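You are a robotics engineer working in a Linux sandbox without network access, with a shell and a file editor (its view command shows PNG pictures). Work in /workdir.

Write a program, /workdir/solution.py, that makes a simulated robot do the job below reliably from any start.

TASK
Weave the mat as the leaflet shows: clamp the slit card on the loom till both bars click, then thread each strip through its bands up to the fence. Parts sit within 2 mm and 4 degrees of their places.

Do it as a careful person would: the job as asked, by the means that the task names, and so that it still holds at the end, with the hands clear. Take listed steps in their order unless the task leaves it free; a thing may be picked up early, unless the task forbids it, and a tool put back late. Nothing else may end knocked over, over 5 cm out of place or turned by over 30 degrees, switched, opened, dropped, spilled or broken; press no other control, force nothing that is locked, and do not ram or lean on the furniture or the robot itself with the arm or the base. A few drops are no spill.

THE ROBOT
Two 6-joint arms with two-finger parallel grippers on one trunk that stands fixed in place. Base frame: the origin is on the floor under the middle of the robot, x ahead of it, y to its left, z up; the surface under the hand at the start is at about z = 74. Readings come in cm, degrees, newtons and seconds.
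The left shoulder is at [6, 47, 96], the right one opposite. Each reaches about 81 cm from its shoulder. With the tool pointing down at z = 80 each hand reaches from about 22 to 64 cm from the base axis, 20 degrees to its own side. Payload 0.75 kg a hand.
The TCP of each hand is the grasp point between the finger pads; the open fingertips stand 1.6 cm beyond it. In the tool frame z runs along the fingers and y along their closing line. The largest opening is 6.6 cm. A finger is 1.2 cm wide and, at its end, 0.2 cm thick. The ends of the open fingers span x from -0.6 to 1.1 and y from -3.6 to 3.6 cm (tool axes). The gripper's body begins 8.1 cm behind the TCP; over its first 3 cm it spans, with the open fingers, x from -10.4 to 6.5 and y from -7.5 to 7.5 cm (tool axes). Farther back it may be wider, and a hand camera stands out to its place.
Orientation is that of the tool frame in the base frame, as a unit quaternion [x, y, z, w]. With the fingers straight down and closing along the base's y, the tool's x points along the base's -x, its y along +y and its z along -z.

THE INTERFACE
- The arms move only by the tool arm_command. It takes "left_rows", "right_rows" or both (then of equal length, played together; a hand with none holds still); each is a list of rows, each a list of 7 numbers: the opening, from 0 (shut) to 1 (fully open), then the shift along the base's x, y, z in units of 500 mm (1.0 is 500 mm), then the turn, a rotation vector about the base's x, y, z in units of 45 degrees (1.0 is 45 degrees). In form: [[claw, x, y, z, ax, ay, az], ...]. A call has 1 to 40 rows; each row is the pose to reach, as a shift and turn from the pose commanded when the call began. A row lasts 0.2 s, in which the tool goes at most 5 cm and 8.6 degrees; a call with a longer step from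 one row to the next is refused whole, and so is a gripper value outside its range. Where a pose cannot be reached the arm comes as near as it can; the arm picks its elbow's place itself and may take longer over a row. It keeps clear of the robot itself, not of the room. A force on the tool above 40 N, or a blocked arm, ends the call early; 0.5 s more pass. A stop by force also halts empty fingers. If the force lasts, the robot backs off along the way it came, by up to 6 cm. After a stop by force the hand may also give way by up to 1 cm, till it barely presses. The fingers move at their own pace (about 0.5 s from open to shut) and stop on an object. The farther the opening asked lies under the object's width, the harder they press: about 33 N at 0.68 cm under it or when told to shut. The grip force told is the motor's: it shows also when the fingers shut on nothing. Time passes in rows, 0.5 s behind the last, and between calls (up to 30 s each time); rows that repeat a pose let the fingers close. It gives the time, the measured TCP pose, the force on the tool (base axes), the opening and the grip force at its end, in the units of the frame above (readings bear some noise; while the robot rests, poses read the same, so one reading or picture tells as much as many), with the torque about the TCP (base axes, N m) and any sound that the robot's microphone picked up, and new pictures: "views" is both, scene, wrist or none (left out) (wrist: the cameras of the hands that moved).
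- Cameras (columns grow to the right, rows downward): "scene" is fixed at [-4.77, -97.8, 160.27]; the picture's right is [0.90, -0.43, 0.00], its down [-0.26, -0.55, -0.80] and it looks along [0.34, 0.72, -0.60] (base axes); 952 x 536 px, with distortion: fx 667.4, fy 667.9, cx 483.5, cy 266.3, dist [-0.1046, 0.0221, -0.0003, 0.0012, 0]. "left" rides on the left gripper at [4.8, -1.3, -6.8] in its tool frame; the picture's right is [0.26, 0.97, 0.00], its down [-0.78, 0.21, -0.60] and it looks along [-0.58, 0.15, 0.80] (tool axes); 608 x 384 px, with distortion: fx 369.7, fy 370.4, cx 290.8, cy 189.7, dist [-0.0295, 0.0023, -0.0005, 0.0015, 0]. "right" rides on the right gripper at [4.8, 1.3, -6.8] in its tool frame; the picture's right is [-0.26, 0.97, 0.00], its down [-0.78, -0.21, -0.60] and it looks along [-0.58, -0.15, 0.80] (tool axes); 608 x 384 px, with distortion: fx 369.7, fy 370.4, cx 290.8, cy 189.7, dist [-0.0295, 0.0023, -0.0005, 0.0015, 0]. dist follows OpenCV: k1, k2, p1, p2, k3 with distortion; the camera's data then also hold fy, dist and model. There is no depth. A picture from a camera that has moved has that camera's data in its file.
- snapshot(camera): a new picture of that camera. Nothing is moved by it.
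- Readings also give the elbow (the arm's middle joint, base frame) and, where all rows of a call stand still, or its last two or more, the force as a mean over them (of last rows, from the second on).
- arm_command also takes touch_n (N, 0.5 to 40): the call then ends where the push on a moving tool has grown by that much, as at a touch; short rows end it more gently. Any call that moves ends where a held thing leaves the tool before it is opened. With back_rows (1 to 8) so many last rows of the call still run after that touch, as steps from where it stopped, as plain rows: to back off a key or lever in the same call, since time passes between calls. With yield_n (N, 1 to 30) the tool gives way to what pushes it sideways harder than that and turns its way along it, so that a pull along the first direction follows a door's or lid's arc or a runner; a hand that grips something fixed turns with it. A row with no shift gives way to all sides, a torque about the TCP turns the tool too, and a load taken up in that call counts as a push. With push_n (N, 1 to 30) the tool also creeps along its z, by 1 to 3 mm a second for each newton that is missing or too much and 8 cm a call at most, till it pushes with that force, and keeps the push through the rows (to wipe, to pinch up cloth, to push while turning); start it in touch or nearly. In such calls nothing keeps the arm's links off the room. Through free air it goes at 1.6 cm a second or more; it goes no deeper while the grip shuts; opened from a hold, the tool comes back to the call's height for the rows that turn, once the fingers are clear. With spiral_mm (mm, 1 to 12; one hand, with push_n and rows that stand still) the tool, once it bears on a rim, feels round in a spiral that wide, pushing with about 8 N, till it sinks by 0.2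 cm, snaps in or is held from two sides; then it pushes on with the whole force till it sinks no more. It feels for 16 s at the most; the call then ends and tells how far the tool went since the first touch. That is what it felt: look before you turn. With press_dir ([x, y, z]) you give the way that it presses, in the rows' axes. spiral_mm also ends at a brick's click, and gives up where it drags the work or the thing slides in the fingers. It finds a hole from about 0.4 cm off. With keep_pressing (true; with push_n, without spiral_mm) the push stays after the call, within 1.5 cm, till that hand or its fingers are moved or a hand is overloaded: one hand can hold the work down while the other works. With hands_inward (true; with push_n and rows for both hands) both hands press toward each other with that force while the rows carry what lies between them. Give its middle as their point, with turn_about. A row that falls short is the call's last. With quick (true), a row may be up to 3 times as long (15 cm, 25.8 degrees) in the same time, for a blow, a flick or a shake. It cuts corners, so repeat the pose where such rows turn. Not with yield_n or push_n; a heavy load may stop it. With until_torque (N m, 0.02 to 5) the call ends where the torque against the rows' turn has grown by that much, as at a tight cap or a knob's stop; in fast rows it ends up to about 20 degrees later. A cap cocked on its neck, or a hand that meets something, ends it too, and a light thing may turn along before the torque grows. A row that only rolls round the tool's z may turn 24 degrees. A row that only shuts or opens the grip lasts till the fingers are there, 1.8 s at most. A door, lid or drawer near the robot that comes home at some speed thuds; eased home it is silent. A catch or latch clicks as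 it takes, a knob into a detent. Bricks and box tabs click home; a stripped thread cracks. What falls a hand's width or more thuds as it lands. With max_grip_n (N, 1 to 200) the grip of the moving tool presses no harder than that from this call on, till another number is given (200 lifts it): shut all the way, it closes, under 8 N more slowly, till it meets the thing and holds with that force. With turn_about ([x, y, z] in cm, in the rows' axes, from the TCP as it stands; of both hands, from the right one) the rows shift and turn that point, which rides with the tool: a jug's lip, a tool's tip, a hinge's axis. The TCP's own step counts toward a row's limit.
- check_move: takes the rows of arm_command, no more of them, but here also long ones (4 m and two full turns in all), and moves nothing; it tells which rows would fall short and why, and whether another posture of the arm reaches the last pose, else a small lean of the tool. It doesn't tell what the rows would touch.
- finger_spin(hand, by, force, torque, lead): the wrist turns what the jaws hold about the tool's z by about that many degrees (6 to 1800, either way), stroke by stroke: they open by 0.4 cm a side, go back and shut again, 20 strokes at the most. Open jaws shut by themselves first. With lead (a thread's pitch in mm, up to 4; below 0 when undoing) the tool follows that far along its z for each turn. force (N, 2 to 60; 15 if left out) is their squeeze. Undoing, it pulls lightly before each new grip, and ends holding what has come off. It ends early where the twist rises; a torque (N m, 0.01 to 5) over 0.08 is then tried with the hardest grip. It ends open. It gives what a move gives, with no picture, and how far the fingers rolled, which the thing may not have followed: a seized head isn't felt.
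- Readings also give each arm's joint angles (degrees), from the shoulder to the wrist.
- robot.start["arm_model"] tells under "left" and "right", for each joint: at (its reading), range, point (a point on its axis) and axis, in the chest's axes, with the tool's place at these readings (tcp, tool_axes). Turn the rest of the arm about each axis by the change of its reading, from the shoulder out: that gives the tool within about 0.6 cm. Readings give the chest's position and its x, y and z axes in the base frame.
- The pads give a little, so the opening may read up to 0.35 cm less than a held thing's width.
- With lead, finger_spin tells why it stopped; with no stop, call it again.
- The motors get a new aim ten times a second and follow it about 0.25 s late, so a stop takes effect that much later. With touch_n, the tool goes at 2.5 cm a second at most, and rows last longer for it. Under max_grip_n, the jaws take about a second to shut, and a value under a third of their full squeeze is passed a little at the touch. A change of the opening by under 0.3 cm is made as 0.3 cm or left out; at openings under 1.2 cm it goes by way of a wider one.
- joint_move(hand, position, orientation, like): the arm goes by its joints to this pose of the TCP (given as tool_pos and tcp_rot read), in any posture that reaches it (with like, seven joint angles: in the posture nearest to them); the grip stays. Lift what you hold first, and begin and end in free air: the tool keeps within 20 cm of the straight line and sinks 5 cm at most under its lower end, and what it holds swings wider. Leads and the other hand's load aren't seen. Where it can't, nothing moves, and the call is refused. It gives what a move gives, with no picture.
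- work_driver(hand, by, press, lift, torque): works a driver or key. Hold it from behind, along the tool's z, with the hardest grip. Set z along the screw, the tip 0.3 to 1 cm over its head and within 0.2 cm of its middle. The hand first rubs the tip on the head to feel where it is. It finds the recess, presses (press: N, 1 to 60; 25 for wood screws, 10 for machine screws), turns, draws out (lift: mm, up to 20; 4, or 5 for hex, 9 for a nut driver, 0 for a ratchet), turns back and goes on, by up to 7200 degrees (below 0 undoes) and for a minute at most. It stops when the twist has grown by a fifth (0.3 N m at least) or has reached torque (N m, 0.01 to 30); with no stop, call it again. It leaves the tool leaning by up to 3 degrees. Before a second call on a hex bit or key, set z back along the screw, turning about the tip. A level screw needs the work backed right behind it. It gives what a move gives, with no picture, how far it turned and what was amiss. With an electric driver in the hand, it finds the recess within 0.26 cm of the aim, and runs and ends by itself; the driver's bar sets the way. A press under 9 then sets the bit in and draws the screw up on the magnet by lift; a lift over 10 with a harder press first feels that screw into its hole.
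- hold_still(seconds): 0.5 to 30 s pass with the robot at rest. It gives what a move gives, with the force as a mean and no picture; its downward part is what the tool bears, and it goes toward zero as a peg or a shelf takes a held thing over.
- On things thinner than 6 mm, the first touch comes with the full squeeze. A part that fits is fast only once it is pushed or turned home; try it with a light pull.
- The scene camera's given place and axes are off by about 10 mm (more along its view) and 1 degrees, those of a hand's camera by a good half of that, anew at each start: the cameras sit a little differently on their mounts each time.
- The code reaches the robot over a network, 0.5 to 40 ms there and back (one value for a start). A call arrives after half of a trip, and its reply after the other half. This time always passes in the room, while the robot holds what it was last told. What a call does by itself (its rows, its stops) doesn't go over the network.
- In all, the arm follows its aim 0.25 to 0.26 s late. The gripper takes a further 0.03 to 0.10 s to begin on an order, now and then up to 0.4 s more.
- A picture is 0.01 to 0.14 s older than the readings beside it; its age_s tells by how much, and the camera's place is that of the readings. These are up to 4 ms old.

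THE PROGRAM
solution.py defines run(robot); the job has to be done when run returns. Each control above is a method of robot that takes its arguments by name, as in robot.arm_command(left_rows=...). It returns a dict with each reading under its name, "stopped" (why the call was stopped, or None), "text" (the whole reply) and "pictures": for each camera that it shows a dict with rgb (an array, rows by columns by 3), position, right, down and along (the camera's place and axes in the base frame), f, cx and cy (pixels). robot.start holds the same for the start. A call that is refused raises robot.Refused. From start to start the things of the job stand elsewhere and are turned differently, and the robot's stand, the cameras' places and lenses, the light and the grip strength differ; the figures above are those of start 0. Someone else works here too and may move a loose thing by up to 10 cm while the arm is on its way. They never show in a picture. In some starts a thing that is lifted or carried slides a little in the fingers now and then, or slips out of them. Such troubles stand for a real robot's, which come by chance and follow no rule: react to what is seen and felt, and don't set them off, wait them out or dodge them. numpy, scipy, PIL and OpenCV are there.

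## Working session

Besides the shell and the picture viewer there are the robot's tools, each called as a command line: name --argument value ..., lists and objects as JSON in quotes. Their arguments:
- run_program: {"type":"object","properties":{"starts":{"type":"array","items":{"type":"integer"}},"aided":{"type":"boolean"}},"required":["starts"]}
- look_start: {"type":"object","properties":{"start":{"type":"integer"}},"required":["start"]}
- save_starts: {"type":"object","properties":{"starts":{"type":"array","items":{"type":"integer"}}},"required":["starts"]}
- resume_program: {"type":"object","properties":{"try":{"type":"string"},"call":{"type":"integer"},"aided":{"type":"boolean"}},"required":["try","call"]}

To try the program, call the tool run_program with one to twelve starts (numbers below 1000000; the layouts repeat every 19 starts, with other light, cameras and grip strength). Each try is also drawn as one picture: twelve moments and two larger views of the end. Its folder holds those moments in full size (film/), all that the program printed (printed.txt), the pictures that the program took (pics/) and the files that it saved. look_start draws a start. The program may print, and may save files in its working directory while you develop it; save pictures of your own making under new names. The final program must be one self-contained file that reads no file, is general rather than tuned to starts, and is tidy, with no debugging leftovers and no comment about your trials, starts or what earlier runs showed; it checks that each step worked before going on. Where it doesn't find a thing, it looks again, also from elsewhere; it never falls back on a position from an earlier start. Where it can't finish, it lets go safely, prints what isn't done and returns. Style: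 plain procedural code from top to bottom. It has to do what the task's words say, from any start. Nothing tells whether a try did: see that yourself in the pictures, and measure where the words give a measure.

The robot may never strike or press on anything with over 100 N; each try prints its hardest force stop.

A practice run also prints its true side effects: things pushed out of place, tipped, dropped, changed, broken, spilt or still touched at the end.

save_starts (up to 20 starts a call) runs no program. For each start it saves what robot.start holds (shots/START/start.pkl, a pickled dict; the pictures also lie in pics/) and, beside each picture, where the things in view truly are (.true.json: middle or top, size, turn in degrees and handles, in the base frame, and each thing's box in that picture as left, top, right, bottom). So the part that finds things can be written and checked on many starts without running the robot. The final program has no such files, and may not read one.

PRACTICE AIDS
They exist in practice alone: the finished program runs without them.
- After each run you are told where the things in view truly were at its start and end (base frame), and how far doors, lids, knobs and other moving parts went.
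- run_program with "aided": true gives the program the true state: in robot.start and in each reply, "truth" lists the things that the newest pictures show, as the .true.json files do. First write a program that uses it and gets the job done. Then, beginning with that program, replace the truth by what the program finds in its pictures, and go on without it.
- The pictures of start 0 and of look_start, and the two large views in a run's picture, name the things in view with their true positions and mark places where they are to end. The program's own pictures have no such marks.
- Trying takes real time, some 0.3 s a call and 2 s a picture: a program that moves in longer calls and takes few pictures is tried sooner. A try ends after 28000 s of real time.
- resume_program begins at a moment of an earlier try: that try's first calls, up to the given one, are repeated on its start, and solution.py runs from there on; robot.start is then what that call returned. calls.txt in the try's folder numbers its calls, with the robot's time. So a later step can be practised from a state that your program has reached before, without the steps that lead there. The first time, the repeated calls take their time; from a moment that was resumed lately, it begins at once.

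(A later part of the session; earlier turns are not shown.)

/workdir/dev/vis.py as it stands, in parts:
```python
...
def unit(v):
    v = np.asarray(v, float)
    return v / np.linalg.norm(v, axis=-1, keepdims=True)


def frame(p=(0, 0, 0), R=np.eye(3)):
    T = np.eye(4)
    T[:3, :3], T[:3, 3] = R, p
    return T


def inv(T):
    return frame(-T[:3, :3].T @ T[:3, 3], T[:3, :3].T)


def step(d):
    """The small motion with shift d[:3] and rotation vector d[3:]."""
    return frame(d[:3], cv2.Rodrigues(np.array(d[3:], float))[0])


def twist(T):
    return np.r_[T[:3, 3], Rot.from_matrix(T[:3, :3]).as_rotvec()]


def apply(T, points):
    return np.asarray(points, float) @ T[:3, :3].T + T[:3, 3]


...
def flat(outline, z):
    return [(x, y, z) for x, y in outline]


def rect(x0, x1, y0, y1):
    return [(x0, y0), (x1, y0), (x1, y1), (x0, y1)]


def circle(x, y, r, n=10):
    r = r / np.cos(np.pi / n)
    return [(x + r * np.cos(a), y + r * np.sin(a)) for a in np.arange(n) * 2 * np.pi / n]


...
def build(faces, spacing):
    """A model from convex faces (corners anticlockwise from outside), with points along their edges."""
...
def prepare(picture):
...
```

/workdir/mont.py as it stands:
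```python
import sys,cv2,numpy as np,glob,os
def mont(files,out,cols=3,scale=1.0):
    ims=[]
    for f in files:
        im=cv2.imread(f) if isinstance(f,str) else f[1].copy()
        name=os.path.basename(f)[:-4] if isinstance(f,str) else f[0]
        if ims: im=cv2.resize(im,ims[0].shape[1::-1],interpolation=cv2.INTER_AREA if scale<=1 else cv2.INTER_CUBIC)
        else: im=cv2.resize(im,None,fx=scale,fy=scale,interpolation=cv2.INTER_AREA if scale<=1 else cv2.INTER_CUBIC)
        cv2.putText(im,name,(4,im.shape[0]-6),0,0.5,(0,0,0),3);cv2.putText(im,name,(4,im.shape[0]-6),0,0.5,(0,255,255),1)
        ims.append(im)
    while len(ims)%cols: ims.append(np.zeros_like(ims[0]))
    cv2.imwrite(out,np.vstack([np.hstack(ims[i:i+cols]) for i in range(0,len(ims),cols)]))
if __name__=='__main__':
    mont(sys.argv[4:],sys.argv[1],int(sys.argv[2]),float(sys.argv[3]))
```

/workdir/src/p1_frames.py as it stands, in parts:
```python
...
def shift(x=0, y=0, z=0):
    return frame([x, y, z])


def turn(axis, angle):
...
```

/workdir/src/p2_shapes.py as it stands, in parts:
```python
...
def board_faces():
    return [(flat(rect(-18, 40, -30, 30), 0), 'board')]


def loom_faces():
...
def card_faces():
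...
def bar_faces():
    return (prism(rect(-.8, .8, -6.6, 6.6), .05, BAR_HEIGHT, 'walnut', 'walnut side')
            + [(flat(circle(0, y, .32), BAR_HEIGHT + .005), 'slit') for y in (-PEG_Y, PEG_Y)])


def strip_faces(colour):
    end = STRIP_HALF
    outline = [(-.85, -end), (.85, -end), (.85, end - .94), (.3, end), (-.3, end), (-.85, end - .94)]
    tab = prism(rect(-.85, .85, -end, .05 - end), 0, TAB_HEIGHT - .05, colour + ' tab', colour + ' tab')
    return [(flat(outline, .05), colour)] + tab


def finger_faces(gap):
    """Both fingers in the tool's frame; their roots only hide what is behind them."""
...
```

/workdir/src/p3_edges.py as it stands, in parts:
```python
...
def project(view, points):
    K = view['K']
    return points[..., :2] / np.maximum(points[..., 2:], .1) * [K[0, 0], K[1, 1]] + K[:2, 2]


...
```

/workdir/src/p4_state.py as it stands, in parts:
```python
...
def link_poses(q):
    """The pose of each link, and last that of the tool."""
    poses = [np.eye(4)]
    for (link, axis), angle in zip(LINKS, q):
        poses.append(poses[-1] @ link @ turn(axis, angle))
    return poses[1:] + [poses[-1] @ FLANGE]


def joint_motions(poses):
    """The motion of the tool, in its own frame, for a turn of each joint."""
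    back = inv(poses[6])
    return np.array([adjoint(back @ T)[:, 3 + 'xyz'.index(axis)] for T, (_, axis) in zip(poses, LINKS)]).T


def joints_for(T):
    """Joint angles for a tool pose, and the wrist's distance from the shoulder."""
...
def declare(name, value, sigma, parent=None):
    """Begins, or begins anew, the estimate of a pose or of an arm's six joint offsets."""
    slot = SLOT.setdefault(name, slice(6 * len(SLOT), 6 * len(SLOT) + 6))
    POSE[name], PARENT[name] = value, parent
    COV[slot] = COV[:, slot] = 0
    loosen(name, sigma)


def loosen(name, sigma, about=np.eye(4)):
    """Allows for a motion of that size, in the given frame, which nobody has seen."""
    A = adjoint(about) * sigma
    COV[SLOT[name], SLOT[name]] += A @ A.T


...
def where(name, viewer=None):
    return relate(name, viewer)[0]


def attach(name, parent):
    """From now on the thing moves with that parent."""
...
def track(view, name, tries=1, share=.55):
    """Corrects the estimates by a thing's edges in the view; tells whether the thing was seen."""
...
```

```bash
cd /workdir/src; cat > p5_arms.py <<'E'
# ---------------------------------------------------------------- driving the arms
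# The joints sag under the arm's weight and stick by friction, so each aim leads its goal by both.

ROBOT, AIM, CLAW, BIAS, BAND, FORCE = {}, {}, {}, {}, {}, {}
STICKING = DEG * np.array([.25, .72, .4, .2, .13, .28])
SAG = DEG * np.array([0, .16, .16, .8, .5, 0]) * .0785


class Trouble(Exception):
    """A step went wrong."""


def read_pose(reply, hand):
    return frame(reply[hand + '_tool_pos'], Rotation.from_quat(reply[hand + '_tcp_rot']).as_matrix())


def take_readings(reply):
    for hand in HANDS:
        q = joints_for(inv(SHOULDER[hand]) @ read_pose(reply, hand))[0]
        loosen(hand + ' arm', .0007 * np.sqrt(np.abs(q - JOINTS.get(hand, q))))
        declare(hand, np.eye(4), [.025, .025, .025, .001, .001, .001], hand + ' arm')
        JOINTS[hand], GAP[hand] = q, reply[hand + '_finger_gap']
        FORCE[hand] = np.array(reply[hand + '_contact_force'])
    note_reply(reply)  #D
    return reply


def aimed_pose(hand, q):
    return SHOULDER[hand] @ link_poses(q)[6]


def sag(q):
    poses = link_poses(q)
    elbow, wrist = poses[2][:3, 3], poses[3][:3, 3]
    weights = [(1, elbow / 2), (2, (elbow + wrist) / 2), (5, apply(poses[6], [1, 0, -11]))]
    levers = [sum(centre - T[:3, 3] for link, centre in weights if link >= i) for i, T in enumerate(poses[:6])]
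    axes = [T[:3, 'xyz'.index(axis)] for T, (_, axis) in zip(poses, LINKS)]
    return SAG * np.sum(np.cross(levers, [0, 0, -1]) * axes, 1)


def reset_aim(hand):
    """Puts the aim to where the arm is, since rows count from it."""
    AIM[hand] = JOINTS[hand] - sag(JOINTS[hand])
    T = aimed_pose(hand, AIM[hand])
    take_readings(ROBOT['robot'].joint_move(hand=hand, position=T[:3, 3].tolist(),
                                            orientation=Rotation.from_matrix(T[:3, :3]).as_quat().tolist()))


def play(hand, aims, pace=4., **options):
    """Moves the aim through these joint angles, by at most pace cm a row."""
    steps = [AIM[hand]]
    for aim in aims:
        rate = joint_motions(link_poses((aim + steps[-1]) / 2)) @ (aim - steps[-1])
        count = int(max(np.linalg.norm(rate[:3]) / pace, np.linalg.norm(rate[3:]) / (1.8 * pace * DEG))) + 1
        steps += list(np.linspace(steps[-1], aim, count + 1)[1:])
    while len(steps) > 1:
        start, rows = aimed_pose(hand, steps[0]), []
        while len(steps) > 1 and len(rows) < 40 and not (rows and np.linalg.norm(rows[-1][4:]) > 3.6):
            steps.pop(0)
            T = aimed_pose(hand, steps[0])
            rows.append([CLAW[hand], *(T[:3, 3] - start[:3, 3]) / 50, *twist(T @ inv(start))[3:] / (45 * DEG)])
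        AIM[hand] = steps[0]
        order = {hand + '_rows': np.array(rows).tolist(), **(options if len(steps) == 1 else {})}
        reply = take_readings(ROBOT['robot'].arm_command(**order))
        if reply['stopped'] or 'out of reach' in reply['text']:
            reset_aim(hand)
            raise Trouble(f"the {hand} arm was stopped: {reply['stopped'] or 'out of reach'}")
    return reply


def follow(hand, goals, pace=4., free=True, **options):
    """Moves the joints through these angles; in free air, learns how far the aim has to lead."""
    start, aims = JOINTS[hand], []
    for last, goal in zip([start] + goals, goals):
        way = np.clip((goal - last) / (.1 * DEG), -1, 1)
        aims.append(goal - sag(goal) + BIAS[hand] + BAND[hand] * way)
    reply = play(hand, aims + aims[-1:], pace, **options)
    if free:
        lag = AIM[hand] - JOINTS[hand] + sag(JOINTS[hand]) - BIAS[hand]
        slid = (np.abs(way) == 1) & ((JOINTS[hand] - last) * way > .1 * DEG)
        surprise = np.clip(lag - np.where(slid, BAND[hand] * way, np.clip(lag, -BAND[hand], BAND[hand])), -.4 * DEG, .4 * DEG)
        BIAS[hand] = np.clip(BIAS[hand] + .25 * surprise, -.6 * DEG, .6 * DEG)
        BAND[hand] = np.clip(BAND[hand] + .1 * surprise * way, .5 * STICKING, 1.8 * STICKING)
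    return reply


def joints_at(hand, T):
    """The joint readings at which the tool truly has this pose, or None if it is out of reach."""
    q = joints_for(inv(POSE[hand + ' base']) @ T)[0] - POSE[hand + ' arm']
    straight = np.arctan2(*UPPER_ARM) - np.pi / 2
    bent = min(q[2], q[2] + POSE[hand + ' arm'][2]) > straight + 14 * DEG
    return q if bent and np.all((q > JOINT_LOW) & (q < JOINT_HIGH)) else None


def tool_at(hand, q):
    return POSE[hand + ' base'] @ link_poses(q + POSE[hand + ' arm'])[6]


def glide(hand, T, pace=1.5, **options):
    """Moves the tool in a straight line."""
    start = where(hand)
    way = twist(inv(start) @ T)
    count = int(np.linalg.norm(way[:3]) / pace * 1.1) + 1
    goals = [joints_at(hand, start @ step(way * k / count)) for k in range(1, count + 1)]
    if any(q is None for q in goals):
        raise Trouble(f'the {hand} arm does not reach')
    return follow(hand, goals, max(pace, 1.5), **options)


def set_fingers(hand, gap, **options):
    CLAW[hand] = gap / 6.6
    return play(hand, [AIM[hand]] * 3, **options)


def take_view(camera, reply=None):
    picture = (reply or ROBOT['robot'].snapshot(camera=camera))['pictures'][camera]
    for hand in HANDS:
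        MODEL[hand] = build(finger_faces(GAP[hand]), .1)
    view = dict(prepare(picture), camera=camera + ' camera')
    note_view(view, picture)  #D
    return view


def calibrate_start(robot):
    """Starts all estimates, and finds each hand camera's place from the fingers in its picture."""
    ROBOT['robot'] = robot
    for hand in HANDS:
        declare(hand + ' base', SHOULDER[hand], [.6, .6, .3, .007, .007, 0])
        declare(hand + ' arm', np.zeros(6), DEG * np.array([.9, .7, .7, 2.5, 2.5, 1.5]), hand + ' base')
        CLAW[hand], BIAS[hand], BAND[hand] = 1., np.zeros(6), STICKING
    take_readings(robot.start)
    views = {}
    for camera, picture in robot.start['pictures'].items():
        axes = Rotation.from_matrix(np.transpose([picture['right'], picture['down'], picture['along']])).as_matrix()
        T = frame(picture['position'], axes)
        if camera in HANDS:
            declare(camera + ' camera', inv(read_pose(robot.start, camera)) @ T, [.45, .45, .6, .008, .008, .008], camera)
        else:
            declare(camera + ' camera', T, [.8, .8, 1.3, .013, .013, .013])
        views[camera] = take_view(camera, robot.start)
    for hand in HANDS:
        track(views[hand], hand, tries=8, share=.8)
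        reset_aim(hand)
    return views


E
cat > p0_debug.py <<'E'
import pickle, time, os, copy
DEBUG = dict(log=[], n=0, t=0, view=None, save=True)
def say(*a):
    print('%6.1f'%DEBUG['t'], '#%d'%DEBUG['n'], *[np.round(x,2).tolist() if isinstance(x,(np.ndarray,float)) else x for x in a])
def note_reply(reply):
    DEBUG['t']=reply['time']; DEBUG['n']+=bool(DEBUG['log'])
    DEBUG['log'].append(dict(n=DEBUG['n'],r={k:v for k,v in reply.items() if k!='pictures'},aim=dict(AIM),q=dict(JOINTS),bias=dict(BIAS),band=dict(BAND)))
    DEBUG['reply']=reply
    for l in reply['text'].split('\n'):
        if not l.startswith(('time','left_','right_','chest','left joints','right joints')) and l.strip(): say('TEXT',l[:200])
def note_view(view,picture):
    DEBUG['n']+= not any(picture is p for p in (DEBUG['reply'].get('pictures') or {}).values())
    view['id']=len(DEBUG['log'])
    DEBUG['log'].append(dict(n=DEBUG['n'],camera=view['camera'],picture=picture,fits=[],state=dump_state()))
def dump_state():
    return dict(POSE=dict(POSE),PARENT=dict(PARENT),SLOT=dict(SLOT),COV=COV.copy(),JOINTS=dict(JOINTS),GAP=dict(GAP),MODEL=list(MODEL),AIM=dict(AIM),CLAW=dict(CLAW),BIAS=dict(BIAS),BAND=dict(BAND))
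def note_fit(view,name,fit,seen):
    if fit['due']==0: return
    DEBUG['log'][view['id']]['fits'].append(dict(name=name,seen=seen,**fit))
def finish_log():
    pickle.dump(DEBUG['log'],open('log.pkl','wb'))
def show(T):
    d=twist(T); return np.r_[d[:3],d[3:]/DEG]
E
cat > ../build.sh <<'E'
#!/bin/bash
# build.sh debug part... | final part...
cd /workdir; mode=$1; shift
if [ $mode = debug ]; then cat src/p0_debug.py "$@" > solution.py; else cat "$@" | grep -v '#D$' > solution.py; fi
python3 -c "import ast;ast.parse(open('solution.py').read())"
E
chmod +x ../build.sh
cat > x_common.py <<'E'
def from_truth(truth):
    cnt={}
    for t in truth:
        n=t['name']
        if 'yaw' not in t: continue
        T=frame(t['centre'][:2]+[t['foot_top_z'][0]])@turn('z',(t['yaw']+90)*DEG); s=[.3,.3,.04,.002,.002,.02]
        if n=='slit card': k,f='card',card_faces()
        elif n=='clamp bar': k,f='bar',bar_faces()
        elif n.endswith('strip'): k,f=n.split()[0],strip_faces(n.split()[0])
        elif n=='weaving loom':
            k,f='loom',loom_faces(); T=T@shift(0,.5,0); declare('board',T,np.zeros(6)); MODEL['board']=build(board_faces(),5); T=T@shift(z=LOOM_HEIGHT)
        else: continue
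        cnt[k]=cnt.get(k,0)+1; name=k if k in('loom','card') else f'{k} {cnt[k]}'
        declare(name,T,s); MODEL[name]=build(f)
def things(): return ['loom']+[n for n in MODEL if n not in HANDS+('board','loom')]
def look(hand,reply=None,tries=2):
    v=take_view(hand,reply); seen=[n for n in things() if track(v,n,tries)]; say('look',hand,seen); return seen
def down(yaw=0,tilt=0,toward=0):
    return turn('z',toward*DEG)@turn('y',-tilt*DEG)@turn('z',(yaw-toward)*DEG)@turn('y',np.pi)
def jgo(hand,T,pace=4.,**o):
    q=joints_at(hand,T); assert q is not None,(hand,show(T),joints_for(inv(SHOULDER[hand])@T))
    n=int(np.abs(q-JOINTS[hand]).max()/(12*DEG))+1
    return follow(hand,list(np.linspace(JOINTS[hand],q,n+1)[1:]),pace,**o)
def aimcam(hand,target,dist,R):
    M=POSE[hand+' camera']; p=np.array(target)-apply(R@M,dist*unit([0,-.1,1])); return frame(p)@R
def az(hand,p): d=np.array(p)-SHOULDER[hand][:3,3]; return np.arctan2(d[1],d[0])/DEG
def view_at(hand,target,dist,yaw,tilt,side=0):
    a=az(hand,target)
    for t in range(tilt,70,5):
        T=aimcam(hand,target,dist,down(a+yaw,t,a+side))
        if joints_at(hand,T) is not None: break
    say('view',hand,T[:3,3],t)
    return look(hand,jgo(hand,T,views='wrist'))
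def park(hand): jgo(hand,shift(32,36 if hand=='left' else -36,100)@down())
def settle(hand,T,pts=((0,0,1),),tol=.06,n=6,**o):
    for i in range(n):
        glide(hand,T,**o); e=apply(where(hand),pts)-apply(T,pts)
        if np.abs(e).max()<tol: break
    say('settle',hand,i+1,e.ravel())
def calib(robot):
    V=calibrate_start(robot); from_truth(robot.start['truth']); K=where('loom')[:3,3]
    park('right')
    for h in HANDS:
        for yaw,tilt,d in((0,5,30),(60,20,22),(-60,20,22)): view_at(h,K,d,yaw,tilt)
        park(h); say(h,POSE[h+' arm']/DEG,show(inv(SHOULDER[h])@POSE[h+' base']))
    return K
E
cat > x4.py <<'E'
def run(robot):
    try:
        K=calib(robot)
        for yaw in(-100,-55,-10,35,80,125,170):
            G=shift(38,-17,88)@down(yaw); jgo('right',G)
            if yaw==35: set_fingers('right',0)
            if yaw==-100: jgo('left',aimcam('left',[38,-17,97],30,down(-62,55,-62)))
            take_view('left')
        set_fingers('right',6.6); park('right'); park('left')
        view_at('left',where('card')[:3,3],24,30,0)
        G=shift(-CARD_HALF,0,.5)@turn('x',-10*DEG)@down(-90)@shift(-.4,0,-1.6)
        look('left',jgo('left',shift(z=5)@where('card')@G,views='wrist'))
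        set_fingers('left',2.)
        settle('left',shift(z=2)@where('card')@G,tol=.15)
        settle('left',where('card')@G); look('left')
        view_at('right',K+[-3,6,0],26,10,10)
        set_fingers('left',0); say('gap',GAP['left'],show(inv(where('card')@G)@where('left')))
        attach('card','left'); loosen('card',[.1,.1,.1,.02,.02,.02],shift(-CARD_HALF,0,1))
        look('left')
        glide('left',shift(z=5)@where('left')); look('right'); look('left'); say('card in hand',show(G@POSE['card']))
        glide('left',where('loom')@shift(z=2.2)@inv(POSE['card']))
        loosen('card',[.05,.05,.05,.02,.02,.02],shift(-CARD_HALF,0,1))
        view_at('right',K+[0,-1,1],24,20,20); say('card in hand',show(G@POSE['card']))
        pts=apply(POSE['card'],flat(rect(-PEG_X,PEG_X,-PEG_Y,PEG_Y),0)[::2])
        settle('left',where('loom')@shift(z=1.6)@inv(POSE['card']),pts,.1,8); look('right')
        for z in(1.5,1.3,1.1,.9,.7,.4,.1):
            glide('left',where('loom')@shift(z=z)@inv(POSE['card']),free=z>1.2); say(z,show(where('card','loom')),FORCE['left'])
            if z in(1.1,.7): take_view('right')
        take_view('right')
        set_fingers('left',2.); attach('card','loom'); loosen('card',[.1,.1,.2,.02,.02,.01]); glide('left',shift(z=8)@where('left')); set_fingers('left',6.6)
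        look('right'); look('left'); say('card',show(where('card','loom')))
    finally: finish_log()
E
cd ..; ./build.sh debug src/p[1-5]*.py src/x_common.py src/x4.py
cat > fits.py <<'E'
import pickle,sys,cv2,numpy as np
sys.path.insert(0,'dev')
from mont import mont
from vis import prepare
def drawn(e,sc=1.5,marks=True):
    v=prepare(e['picture']); im=cv2.resize(v['rgb'][:,:,::-1].clip(0,255).astype(np.uint8),None,fx=sc,fy=sc,interpolation=cv2.INTER_CUBIC)
    for k,f in enumerate(e['fits']):
        cv2.putText(im,'%s %.2f %d'%(f['name'],f['share'],f['length']),(3,14+14*k),0,.45,(0,255,0) if f['seen'] else (0,0,255),1,cv2.LINE_AA)
        if f.get('drawn') is None or not marks: continue
        for p,g in zip(*f['drawn']): cv2.circle(im,tuple(np.round(((p+.5)*sc-.5)*8).astype(int).tolist()),8,(255,0,255) if g else (255,255,0),-1,cv2.LINE_AA,3)
    return im
if __name__=='__main__':
    L=[e for e in pickle.load(open(f'runs/{sys.argv[1]}/log.pkl','rb')) if 'picture' in e]
    if len(sys.argv)==2:
        for i,e in enumerate(L): print(i,'#%d'%e['n'],e['camera'],' '.join('%s:%.2f/%d%s'%(f['name'].replace(' ',''),f['share'],f['length'],'' if f['seen'] else '!') for f in e['fits']))
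    else:
        ids=eval(sys.argv[2]); cols=int(sys.argv[3]); sc=float(sys.argv[4])
        mont([('%d #%d'%(i,L[i]['n']),drawn(L[i],sc,len(sys.argv)<6)) for i in ids],'my/a.png',cols,1)
E
cat > fake.py <<'E'
# runs solution.py against a stub robot to catch plain bugs
import pickle,sys,json,numpy as np
from scipy.spatial.transform import Rotation as Rot
class R:
    class Refused(Exception): pass
    def __init__(s,n):
        s.start=pickle.load(open(f'shots/{n}/start.pkl','rb')); s.start['truth']=json.load(open(f'shots/{n}/pics/000_scene.true.json'))['things']; s.r=dict(s.start); s.n=0
    def joint_move(s,hand,position,orientation): s.r=dict(s.r,**{hand+'_tool_pos':position,hand+'_tcp_rot':orientation}); return s.r
    def snapshot(s,camera): return s.r
    def arm_command(s,**k):
        s.r=dict(s.r)
        for h in('left','right'):
            if h+'_rows' in k:
                rows=np.array(k[h+'_rows']); w=rows[-1]; assert len(rows)<=40
                a=np.vstack([np.zeros(7),rows]); assert np.linalg.norm(np.diff(a[:,1:4],axis=0),axis=1).max()<=.1
                Rs=Rot.from_rotvec(a[:,4:]*np.pi/4); assert (Rs[1:]*Rs[:-1].inv()).magnitude().max()<np.radians(8.6)
                s.r[h+'_tool_pos']=np.array(s.r[h+'_tool_pos'])+50*w[1:4]; s.r[h+'_tcp_rot']=(Rot.from_rotvec(w[4:]*np.pi/4)*Rot.from_quat(s.r[h+'_tcp_rot'])).as_quat(); s.r[h+'_finger_gap']=w[0]*6.6; s.r['time']+=.2*len(rows)+.5
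        return s.r
g={}; exec(open('solution.py').read(),g); g['finish_log']=lambda:0
if len(sys.argv)>2: g['track']=lambda *a,**k:True
g['run'](R(int(sys.argv[1])))
E
export OPENBLAS_NUM_THREADS=1; time python3 fake.py 7 blind | cut -c1-200| tail -50
```

```text
   1.5 #3 view left [35.6, 10.55, 95.58] 5
   4.2 #4 look left ['loom', 'card', 'red 1', 'blue 1', 'yellow 1', 'red 2', 'blue 2', 'yellow 2', 'bar 1', 'bar 2']
   4.2 #4 view left [37.08, 3.65, 88.37] 20
   7.3 #5 look left ['loom', 'card', 'red 1', 'blue 1', 'yellow 1', 'red 2', 'blue 2', 'yellow 2', 'bar 1', 'bar 2']
   7.3 #5 view left [43.28, 12.85, 87.42] 20
  12.8 #6 look left ['loom', 'card', 'red 1', 'blue 1', 'yellow 1', 'red 2', 'blue 2', 'yellow 2', 'bar 1', 'bar 2']
  16.7 #7 left [0.0, 0.0, 0.0, 0.0, 0.0, 0.0] [0.0, 0.0, 0.0, 0.0, 0.0, 0.0]
  16.7 #7 view right [36.08, -3.96, 95.66] 5
  19.4 #8 look right ['loom', 'card', 'red 1', 'blue 1', 'yellow 1', 'red 2', 'blue 2', 'yellow 2', 'bar 1', 'bar 2']
  19.4 #8 view right [43.86, -5.78, 87.48] 20
  22.5 #9 look right ['loom', 'card', 'red 1', 'blue 1', 'yellow 1', 'red 2', 'blue 2', 'yellow 2', 'bar 1', 'bar 2']
  22.5 #9 view right [37.16, 2.97, 88.49] 20
  28.0 #10 look right ['loom', 'card', 'red 1', 'blue 1', 'yellow 1', 'red 2', 'blue 2', 'yellow 2', 'bar 1', 'bar 2']
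  31.5 #11 right [0.0, 0.0, 0.0, 0.0, 0.0, 0.0] [0.0, 0.0, 0.0, 0.0, 0.0, 0.0]Traceback (most recent call last):
  File "/workdir/fake.py", line 21, in <module>
    g['run'](R(int(sys.argv[1])))
    ~~~~~~~~^^^^^^^^^^^^^^^^^^^^^
  File "<string>", line 698, in run
  File "<string>", line 666, in jgo
AssertionError: ('left', array([ 25.66685653,   0.54984186,  99.45255042,  66.34673992,
       110.41951798, -34.53792672]), (array([-1.21246346,  0.06786065,  0.44107381,  0.79173503,  0.15020712,
       -0.86112953]), np.float64(37.28440474332177)))

real	0m1.050s
user	0m0.535s
sys	0m0.194s
```

```bash
cd /workdir; sed -i "s/G=shift(38,-17,88)/G=shift(48,-17,88)/; s/aimcam('left',\[38,-17,97\],30,down(-62,55,-62))/aimcam('left',[48,-17,97],27,down(-56,55,-56))/" src/x4.py; ./build.sh debug src/p[1-5]*.py src/x_common.py src/x4.py; export OPENBLAS_NUM_THREADS=1; time python3 fake.py 7 blind | grep -v look| cut -c1-200| tail -25
```

```text
   1.5 #3 view left [35.6, 10.55, 95.58] 5
   4.2 #4 view left [37.08, 3.65, 88.37] 20
   7.3 #5 view left [43.28, 12.85, 87.42] 20
  16.7 #7 left [0.0, 0.0, 0.0, 0.0, 0.0, 0.0] [0.0, 0.0, 0.0, 0.0, 0.0, 0.0]
  16.7 #7 view right [36.08, -3.96, 95.66] 5
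  19.4 #8 view right [43.86, -5.78, 87.48] 20
  22.5 #9 view right [37.16, 2.97, 88.49] 20
  31.5 #11 right [0.0, 0.0, 0.0, 0.0, 0.0, 0.0] [0.0, 0.0, 0.0, 0.0, 0.0, 0.0]
  65.6 #24 view left [38.3, 22.67, 88.6] 0
  78.7 #33 settle left 6 [0.37, -0.18, 0.54]
  84.3 #39 settle left 6 [0.3, -0.17, 0.4]
  84.3 #39 view right [35.89, 0.8, 91.49] 10
  88.7 #41 gap 0.0 [-0.24, 0.28, -0.36, -0.57, -0.38, 0.01]
  90.4 #42 card in hand [-0.31, 0.17, -0.51, 0.38, 0.57, -0.09]
  94.3 #43 view right [38.7, -6.89, 89.12] 20
  95.6 #44 card in hand [-0.31, 0.17, -0.51, 0.38, 0.57, -0.09]
  98.3 #47 settle left 3 [-0.02, 0.07, 0.07, -0.0, 0.04, 0.06]
  99.2 #48 1.5 [0.04, -0.25, 1.84, -0.33, -0.32, -0.07] [0.7, 0.4, 0.4]
 100.1 #49 1.3 [-0.02, 0.06, 1.33, -0.0, 0.02, -0.1] [0.7, 0.4, 0.4]
 101.0 #50 1.1 [0.03, -0.23, 1.4, -0.29, -0.27, -0.04] [0.7, 0.4, 0.4]
 101.9 #51 0.9 [-0.01, 0.04, 0.95, -0.02, 0.0, -0.07] [0.7, 0.4, 0.4]
 102.8 #52 0.7 [0.03, -0.23, 1.0, -0.29, -0.26, -0.04] [0.7, 0.4, 0.4]
 103.7 #53 0.4 [-0.01, 0.04, 0.45, -0.02, 0.0, -0.07] [0.7, 0.4, 0.4]
 104.6 #54 0.1 [0.02, -0.22, 0.38, -0.28, -0.24, -0.06] [0.7, 0.4, 0.4]
 108.9 #57 card [0.02, -0.22, 0.38, -0.28, -0.24, -0.06]
real	0m1.305s
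user	0m0.851s
sys	0m0.191s
```

run_program --starts '[7]' --aided true

```text
start 7: the program crashed; ended at 96 s after 46 calls; force stops 0; side effects: wv sheet is still touched; picture: runs/005_start7/film.png
truly, at the start (base frame, cm): slit card middle [45.5, 24.6, 75.9], turned -88.0 degrees; red card strip middle [46.4, -17.6, 75.9], turned -88.0 degrees; blue card strip middle [32.0, -17.6, 75.9], turned -90.0 degrees; yellow card strip middle [56.0, -17.6, 75.9], turned -92.0 degrees; red card strip middle [36.8, -17.6, 75.9], turned -88.0 degrees; blue card strip middle [28.3, -11.6, 75.9], turned -87.0 degrees; yellow card strip middle [41.6, -17.6, 75.9], turned -92.0 degrees; clamp bar middle [61.0, 24.6, 75.6], turned -93.0 degrees; clamp bar middle [61.0, -17.4, 75.6], turned -87.0 degrees; weaving loom middle [45.5, 3.1, 76.9], turned -90.0 degrees; yellow painting t-shirt middle [58.2, -37.5, 79.2], its own corners (two of the hem, then the upper outer ends) [[69.2, -35.0, 79.5], [68.9, -42.5, 78.9], [61.0, -44.2, 79.1], [61.2, -31.2, 79.2]], the middle of its top edge [69.3, -37.3, 79.1], 28% lying open; folded yellow t-shirt middle [59.0, -38.4, 77.1], turned -89.0 degrees; folded yellow t-shirt middle [60.0, -38.0, 75.0], turned -91.0 degrees; weaving board middle [56.5, 3.6, 74.4], turned -90.0 degrees; white wavy ring middle [54.0, -56.8, 74.5], turned -38.0 degrees
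truly, at the end (base frame, cm): slit card middle [48.9, 11.3, 80.2], turned -84.0 degrees; red card strip middle [46.4, -17.6, 75.9], turned -88.0 degrees; blue card strip middle [32.0, -17.6, 75.9], turned -90.0 degrees; yellow card strip middle [56.0, -17.6, 75.9], turned -92.0 degrees; red card strip middle [36.8, -17.6, 75.9], turned -88.0 degrees; blue card strip middle [28.3, -11.6, 75.9], turned -87.0 degrees; yellow card strip middle [41.6, -17.6, 75.9], turned -92.0 degrees; clamp bar middle [61.0, 24.6, 75.6], turned -93.0 degrees; clamp bar middle [61.0, -17.4, 75.6], turned -87.0 degrees; weaving loom middle [45.5, 3.1, 76.9], turned -90.0 degrees; weaving board middle [56.5, 3.6, 74.4], turned -90.0 degrees; mat leaflet middle [74.9, 3.6, 88.2], turned -90.0 degrees; yellow painting t-shirt middle [58.2, -37.5, 79.2], its own corners (two of the hem, then the upper outer ends) [[69.2, -35.0, 79.5], [68.9, -42.5, 78.9], [61.0, -44.2, 79.1], [61.2, -31.2, 79.2]], the middle of its top edge [69.3, -37.3, 79.1], 28% lying open; folded yellow t-shirt middle [59.0, -38.4, 77.1], turned -89.0 degrees; folded yellow t-shirt middle [60.0, -38.0, 75.0], turned -91.0 degrees
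ght [36.21, -3.68, 95.46] 5
  23.1 #8 look right ['loom', 'card', 'red 1', 'yellow 1', 'bar 1', 'bar 2']
  23.1 #8 view right [43.77, -5.51, 87.28] 20
  27.0 #9 look right ['loom', 'card']
  27.0 #9 view right [37.46, 3.04, 88.32] 20
  32.8 #10 look right ['loom', 'card', 'yellow 2', 'bar 2']
  36.7 #11 right [-0.23, 0.13, 0.17, 0.06, 1.88, -2.07] [0.45, 0.27, -0.08, -0.04, -0.26, 0.0]
  72.7 #31 view left [38.36, 22.12, 87.91] 0
  74.6 #32 look left ['loom', 'card', 'bar 1']
  79.3 #33 look left ['loom', 'card', 'blue 2']
  83.4 #36 settle left 2 [-0.01, 0.06, -0.09]
  84.8 #37 settle left 1 [-0.05, -0.02, -0.06]
  84.8 #38 look left ['loom', 'card']
  84.8 #38 view right [35.93, 1.07, 91.29] 10
  88.5 #39 look right ['loom', 'card', 'bar 1']
  90.1 #40 gap 0.02 [0.07, -0.14, 0.12, 0.31, 0.23, -0.12]
  90.1 #41 look left ['card']
  92.1 #43 look right ['loom', 'card', 'bar 1']
  92.1 #44 look left []
  92.1 #44 card in hand [-0.07, -0.03, 0.16, -0.14, 0.16, -0.08]
  96.3 #45 TEXT left hand out of reach, approached as far as the arm can: row 16 (row 16: the arm would meet the other arm; short by 1.3 cm and 0.0 degrees)
Traceback (most recent call last):
  File "solution.py", line 712, in run
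    glide('left',where('loom')@shift(z=2.2)@inv(POSE['card']))
    ~~~~~^^^^^^^^^^^^^^^^^^^^^^^^^^^^^^^^^^^^^^^^^^^^^^^^^^^^^
  File "solution.py", line 606, in glide
    return follow(hand, goals, max(pace, 1.5), **options)
  File "solution.py", line 576, in follow
    reply = play(hand, aims + aims[-1:], pace, **options)
  File "solution.py", line 565, in play
    reset_aim(hand)
    ~~~~~~~~~^^^^^^
  File "solution.py", line 544, in reset_aim
    take_readings(ROBOT['robot'].joint_move(hand=hand, position=T[:3, 3].tolist(),
                  ~~~~~~~~~~~~~~~~~~~~~~~~~^^^^^^^^^^^^^^^^^^^^^^^^^^^^^^^^^^^^^^^
Refused: it found no way there; nothing moved
```

```bash
cd /workdir; python3 fits.py 005_start7; python3 fits.py 005_start7 "range(9,16)" 3 0.9; cp my/a.png my/b.png; python3 fits.py 005_start7 "range(17,23)" 2 1.3
```

```text
0 #0 scene camera 
1 #0 right camera right:0.99/915
2 #0 left camera left:1.00/929
3 #4 left camera loom:0.78/1743 card:0.91/672 red1:1.00/325 yellow1:0.96/277 blue2:1.00/113! yellow2:0.95/138 bar1:0.97/471 bar2:0.93/388
4 #5 left camera loom:0.92/2043 card:0.97/189 red1:0.94/85! bar1:0.94/279
5 #6 left camera loom:0.96/1815 red1:1.00/214 blue1:0.99/228 yellow1:0.94/197 red2:1.00/229 blue2:0.99/269 yellow2:1.00/203
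6 #8 right camera loom:0.71/2244 card:0.96/1096 red1:1.00/229 yellow1:1.00/232 yellow2:1.00/44! bar1:0.89/366 bar2:0.95/312
7 #9 right camera loom:0.95/2500 card:0.90/1176
8 #10 right camera loom:0.92/1954 card:0.96/479 yellow1:1.00/79! yellow2:1.00/133 bar2:0.93/289
9 #14 left camera 
10 #16 left camera 
11 #18 left camera 
12 #21 left camera 
13 #23 left camera 
14 #25 left camera 
15 #27 left camera 
16 #32 left camera loom:0.59/503 card:0.94/1837 bar1:1.00/708
17 #33 left camera loom:0.73/1238 card:0.91/1202 blue1:1.00/77! red2:1.00/12! blue2:0.97/156
18 #38 left camera loom:0.79/388 card:0.74/711
19 #39 right camera loom:0.90/1946 card:0.97/1466 bar1:0.89/386
20 #41 left camera card:0.63/403
21 #43 right camera loom:0.90/1926 card:0.86/1430 bar1:0.79/192
22 #44 left camera loom:1.00/64! card:0.53/341!
```

View /workdir/my/b.png

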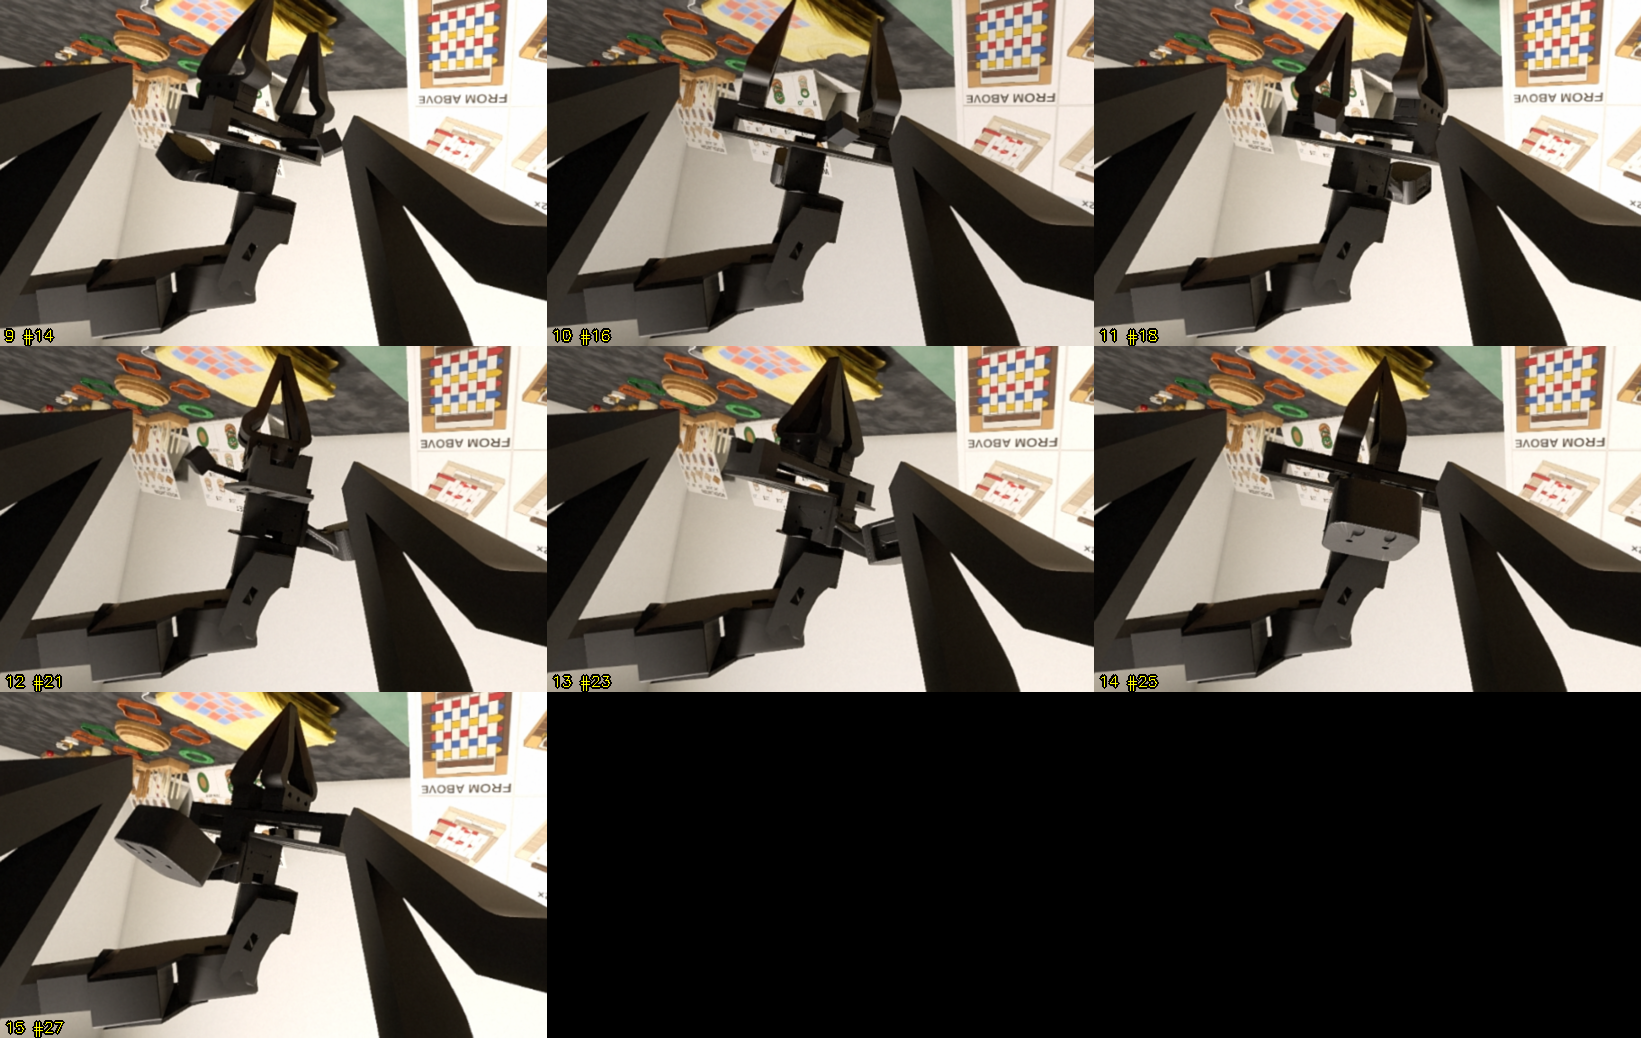

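View /workdir/my/a.png

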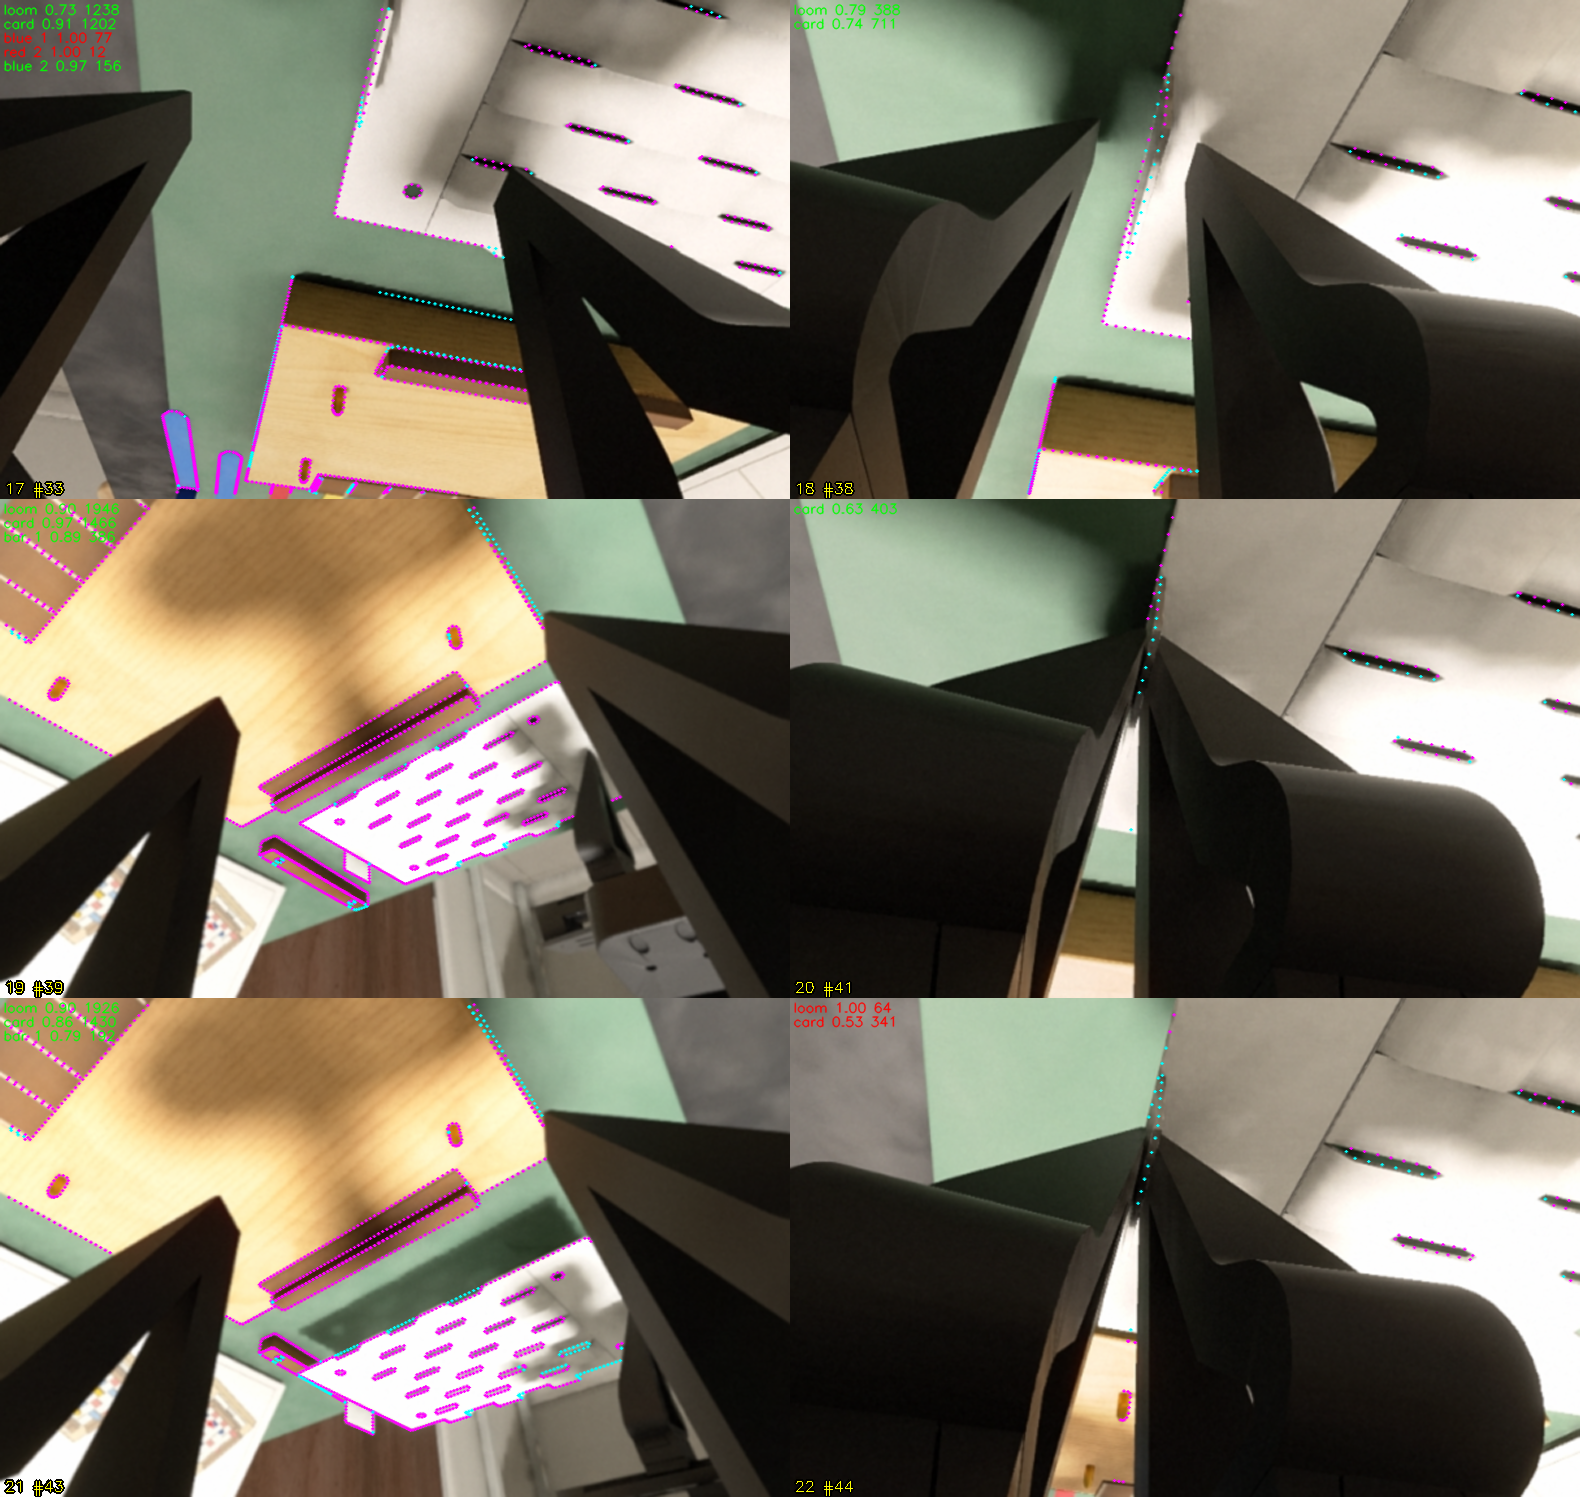

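```bash
cd /workdir; export OPENBLAS_NUM_THREADS=1; cat > lib.py <<'E'
import glob,sys
sys.path.insert(0,'dev')
exec(''.join(open(f).read() for f in sorted(glob.glob('/workdir/src/p[0-9]*.py'))))
from mont import mont
np.set_printoptions(precision=2,suppress=True,linewidth=200)
def faces_for(n):
    k=n.split()[0]
    if k in HANDS: return finger_faces(GAP[k])
    return {'loom':loom_faces,'card':card_faces,'bar':bar_faces,'board':board_faces}[k]() if k in('loom','card','bar','board') else strip_faces(k)
def restore(s):
    for k in('POSE','PARENT','SLOT','JOINTS','GAP','AIM','CLAW','BIAS','BAND'): globals()[k].clear(); globals()[k].update(s[k])
    COV[:]=s['COV']; MODEL.clear()
    for n in s['MODEL']: MODEL[n]=build(faces_for(n),.1 if n in HANDS else 5 if n=='board' else .3)
def load(run): return pickle.load(open(f'/workdir/runs/{run}/log.pkl','rb'))
def pics(run): return [e for e in load(run) if 'picture' in e]
def view_of(e): restore(e['state']); return dict(prepare(e['picture']),camera=e['camera'])
def bgr(v): return np.ascontiguousarray(v['rgb'][:,:,::-1].clip(0,255).astype(np.uint8))
E
cat > t2.py <<'E'
from lib import *
import itertools
B=[(-2.2,2.2,-7.4,7.4,-9.2,-6),(4.2,6.5,.5,2.5,-8.7,-6.3),(-10.4,-6,-2.5,2.5,-13.5,-9),(-2.5,2.5,-2.5,2.5,-22,-9)]
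ims=[]
for e in pics('005_start7')[9:16]:
    v=view_of(e); im=bgr(v); im=(255*(im/255.)**.6).astype(np.uint8); T=where('right',v['camera'])
    for b in B:
        c=np.array(list(itertools.product(b[:2],b[2:4],b[4:]))); p=project(v,apply(T,c))
        for i in range(8):
            for k in(1,2,4):
                if not i&k: cv2.line(im,tuple(p[i].astype(int).tolist()),tuple(p[i|k].astype(int).tolist()),(0,255,0),1,cv2.LINE_AA)
    P=link_poses(JOINTS['right']+POSE['right arm']); F=where('right base',v['camera'])@P[3]
    for x in(0,-7,-14,-21):
        c=apply(F,[x,0,0]); cv2.circle(im,tuple(project(v,c).astype(int).tolist()),int(370*4/c[2]),(0,0,255),1)
    ims.append(('',im[::-1,::-1][:, 60:560].copy()))
mont([ims[i] for i in(0,1,2,3,5,6)],'my/a.png',3,1)
E
python3 t2.py
```

```text
(no output)
```

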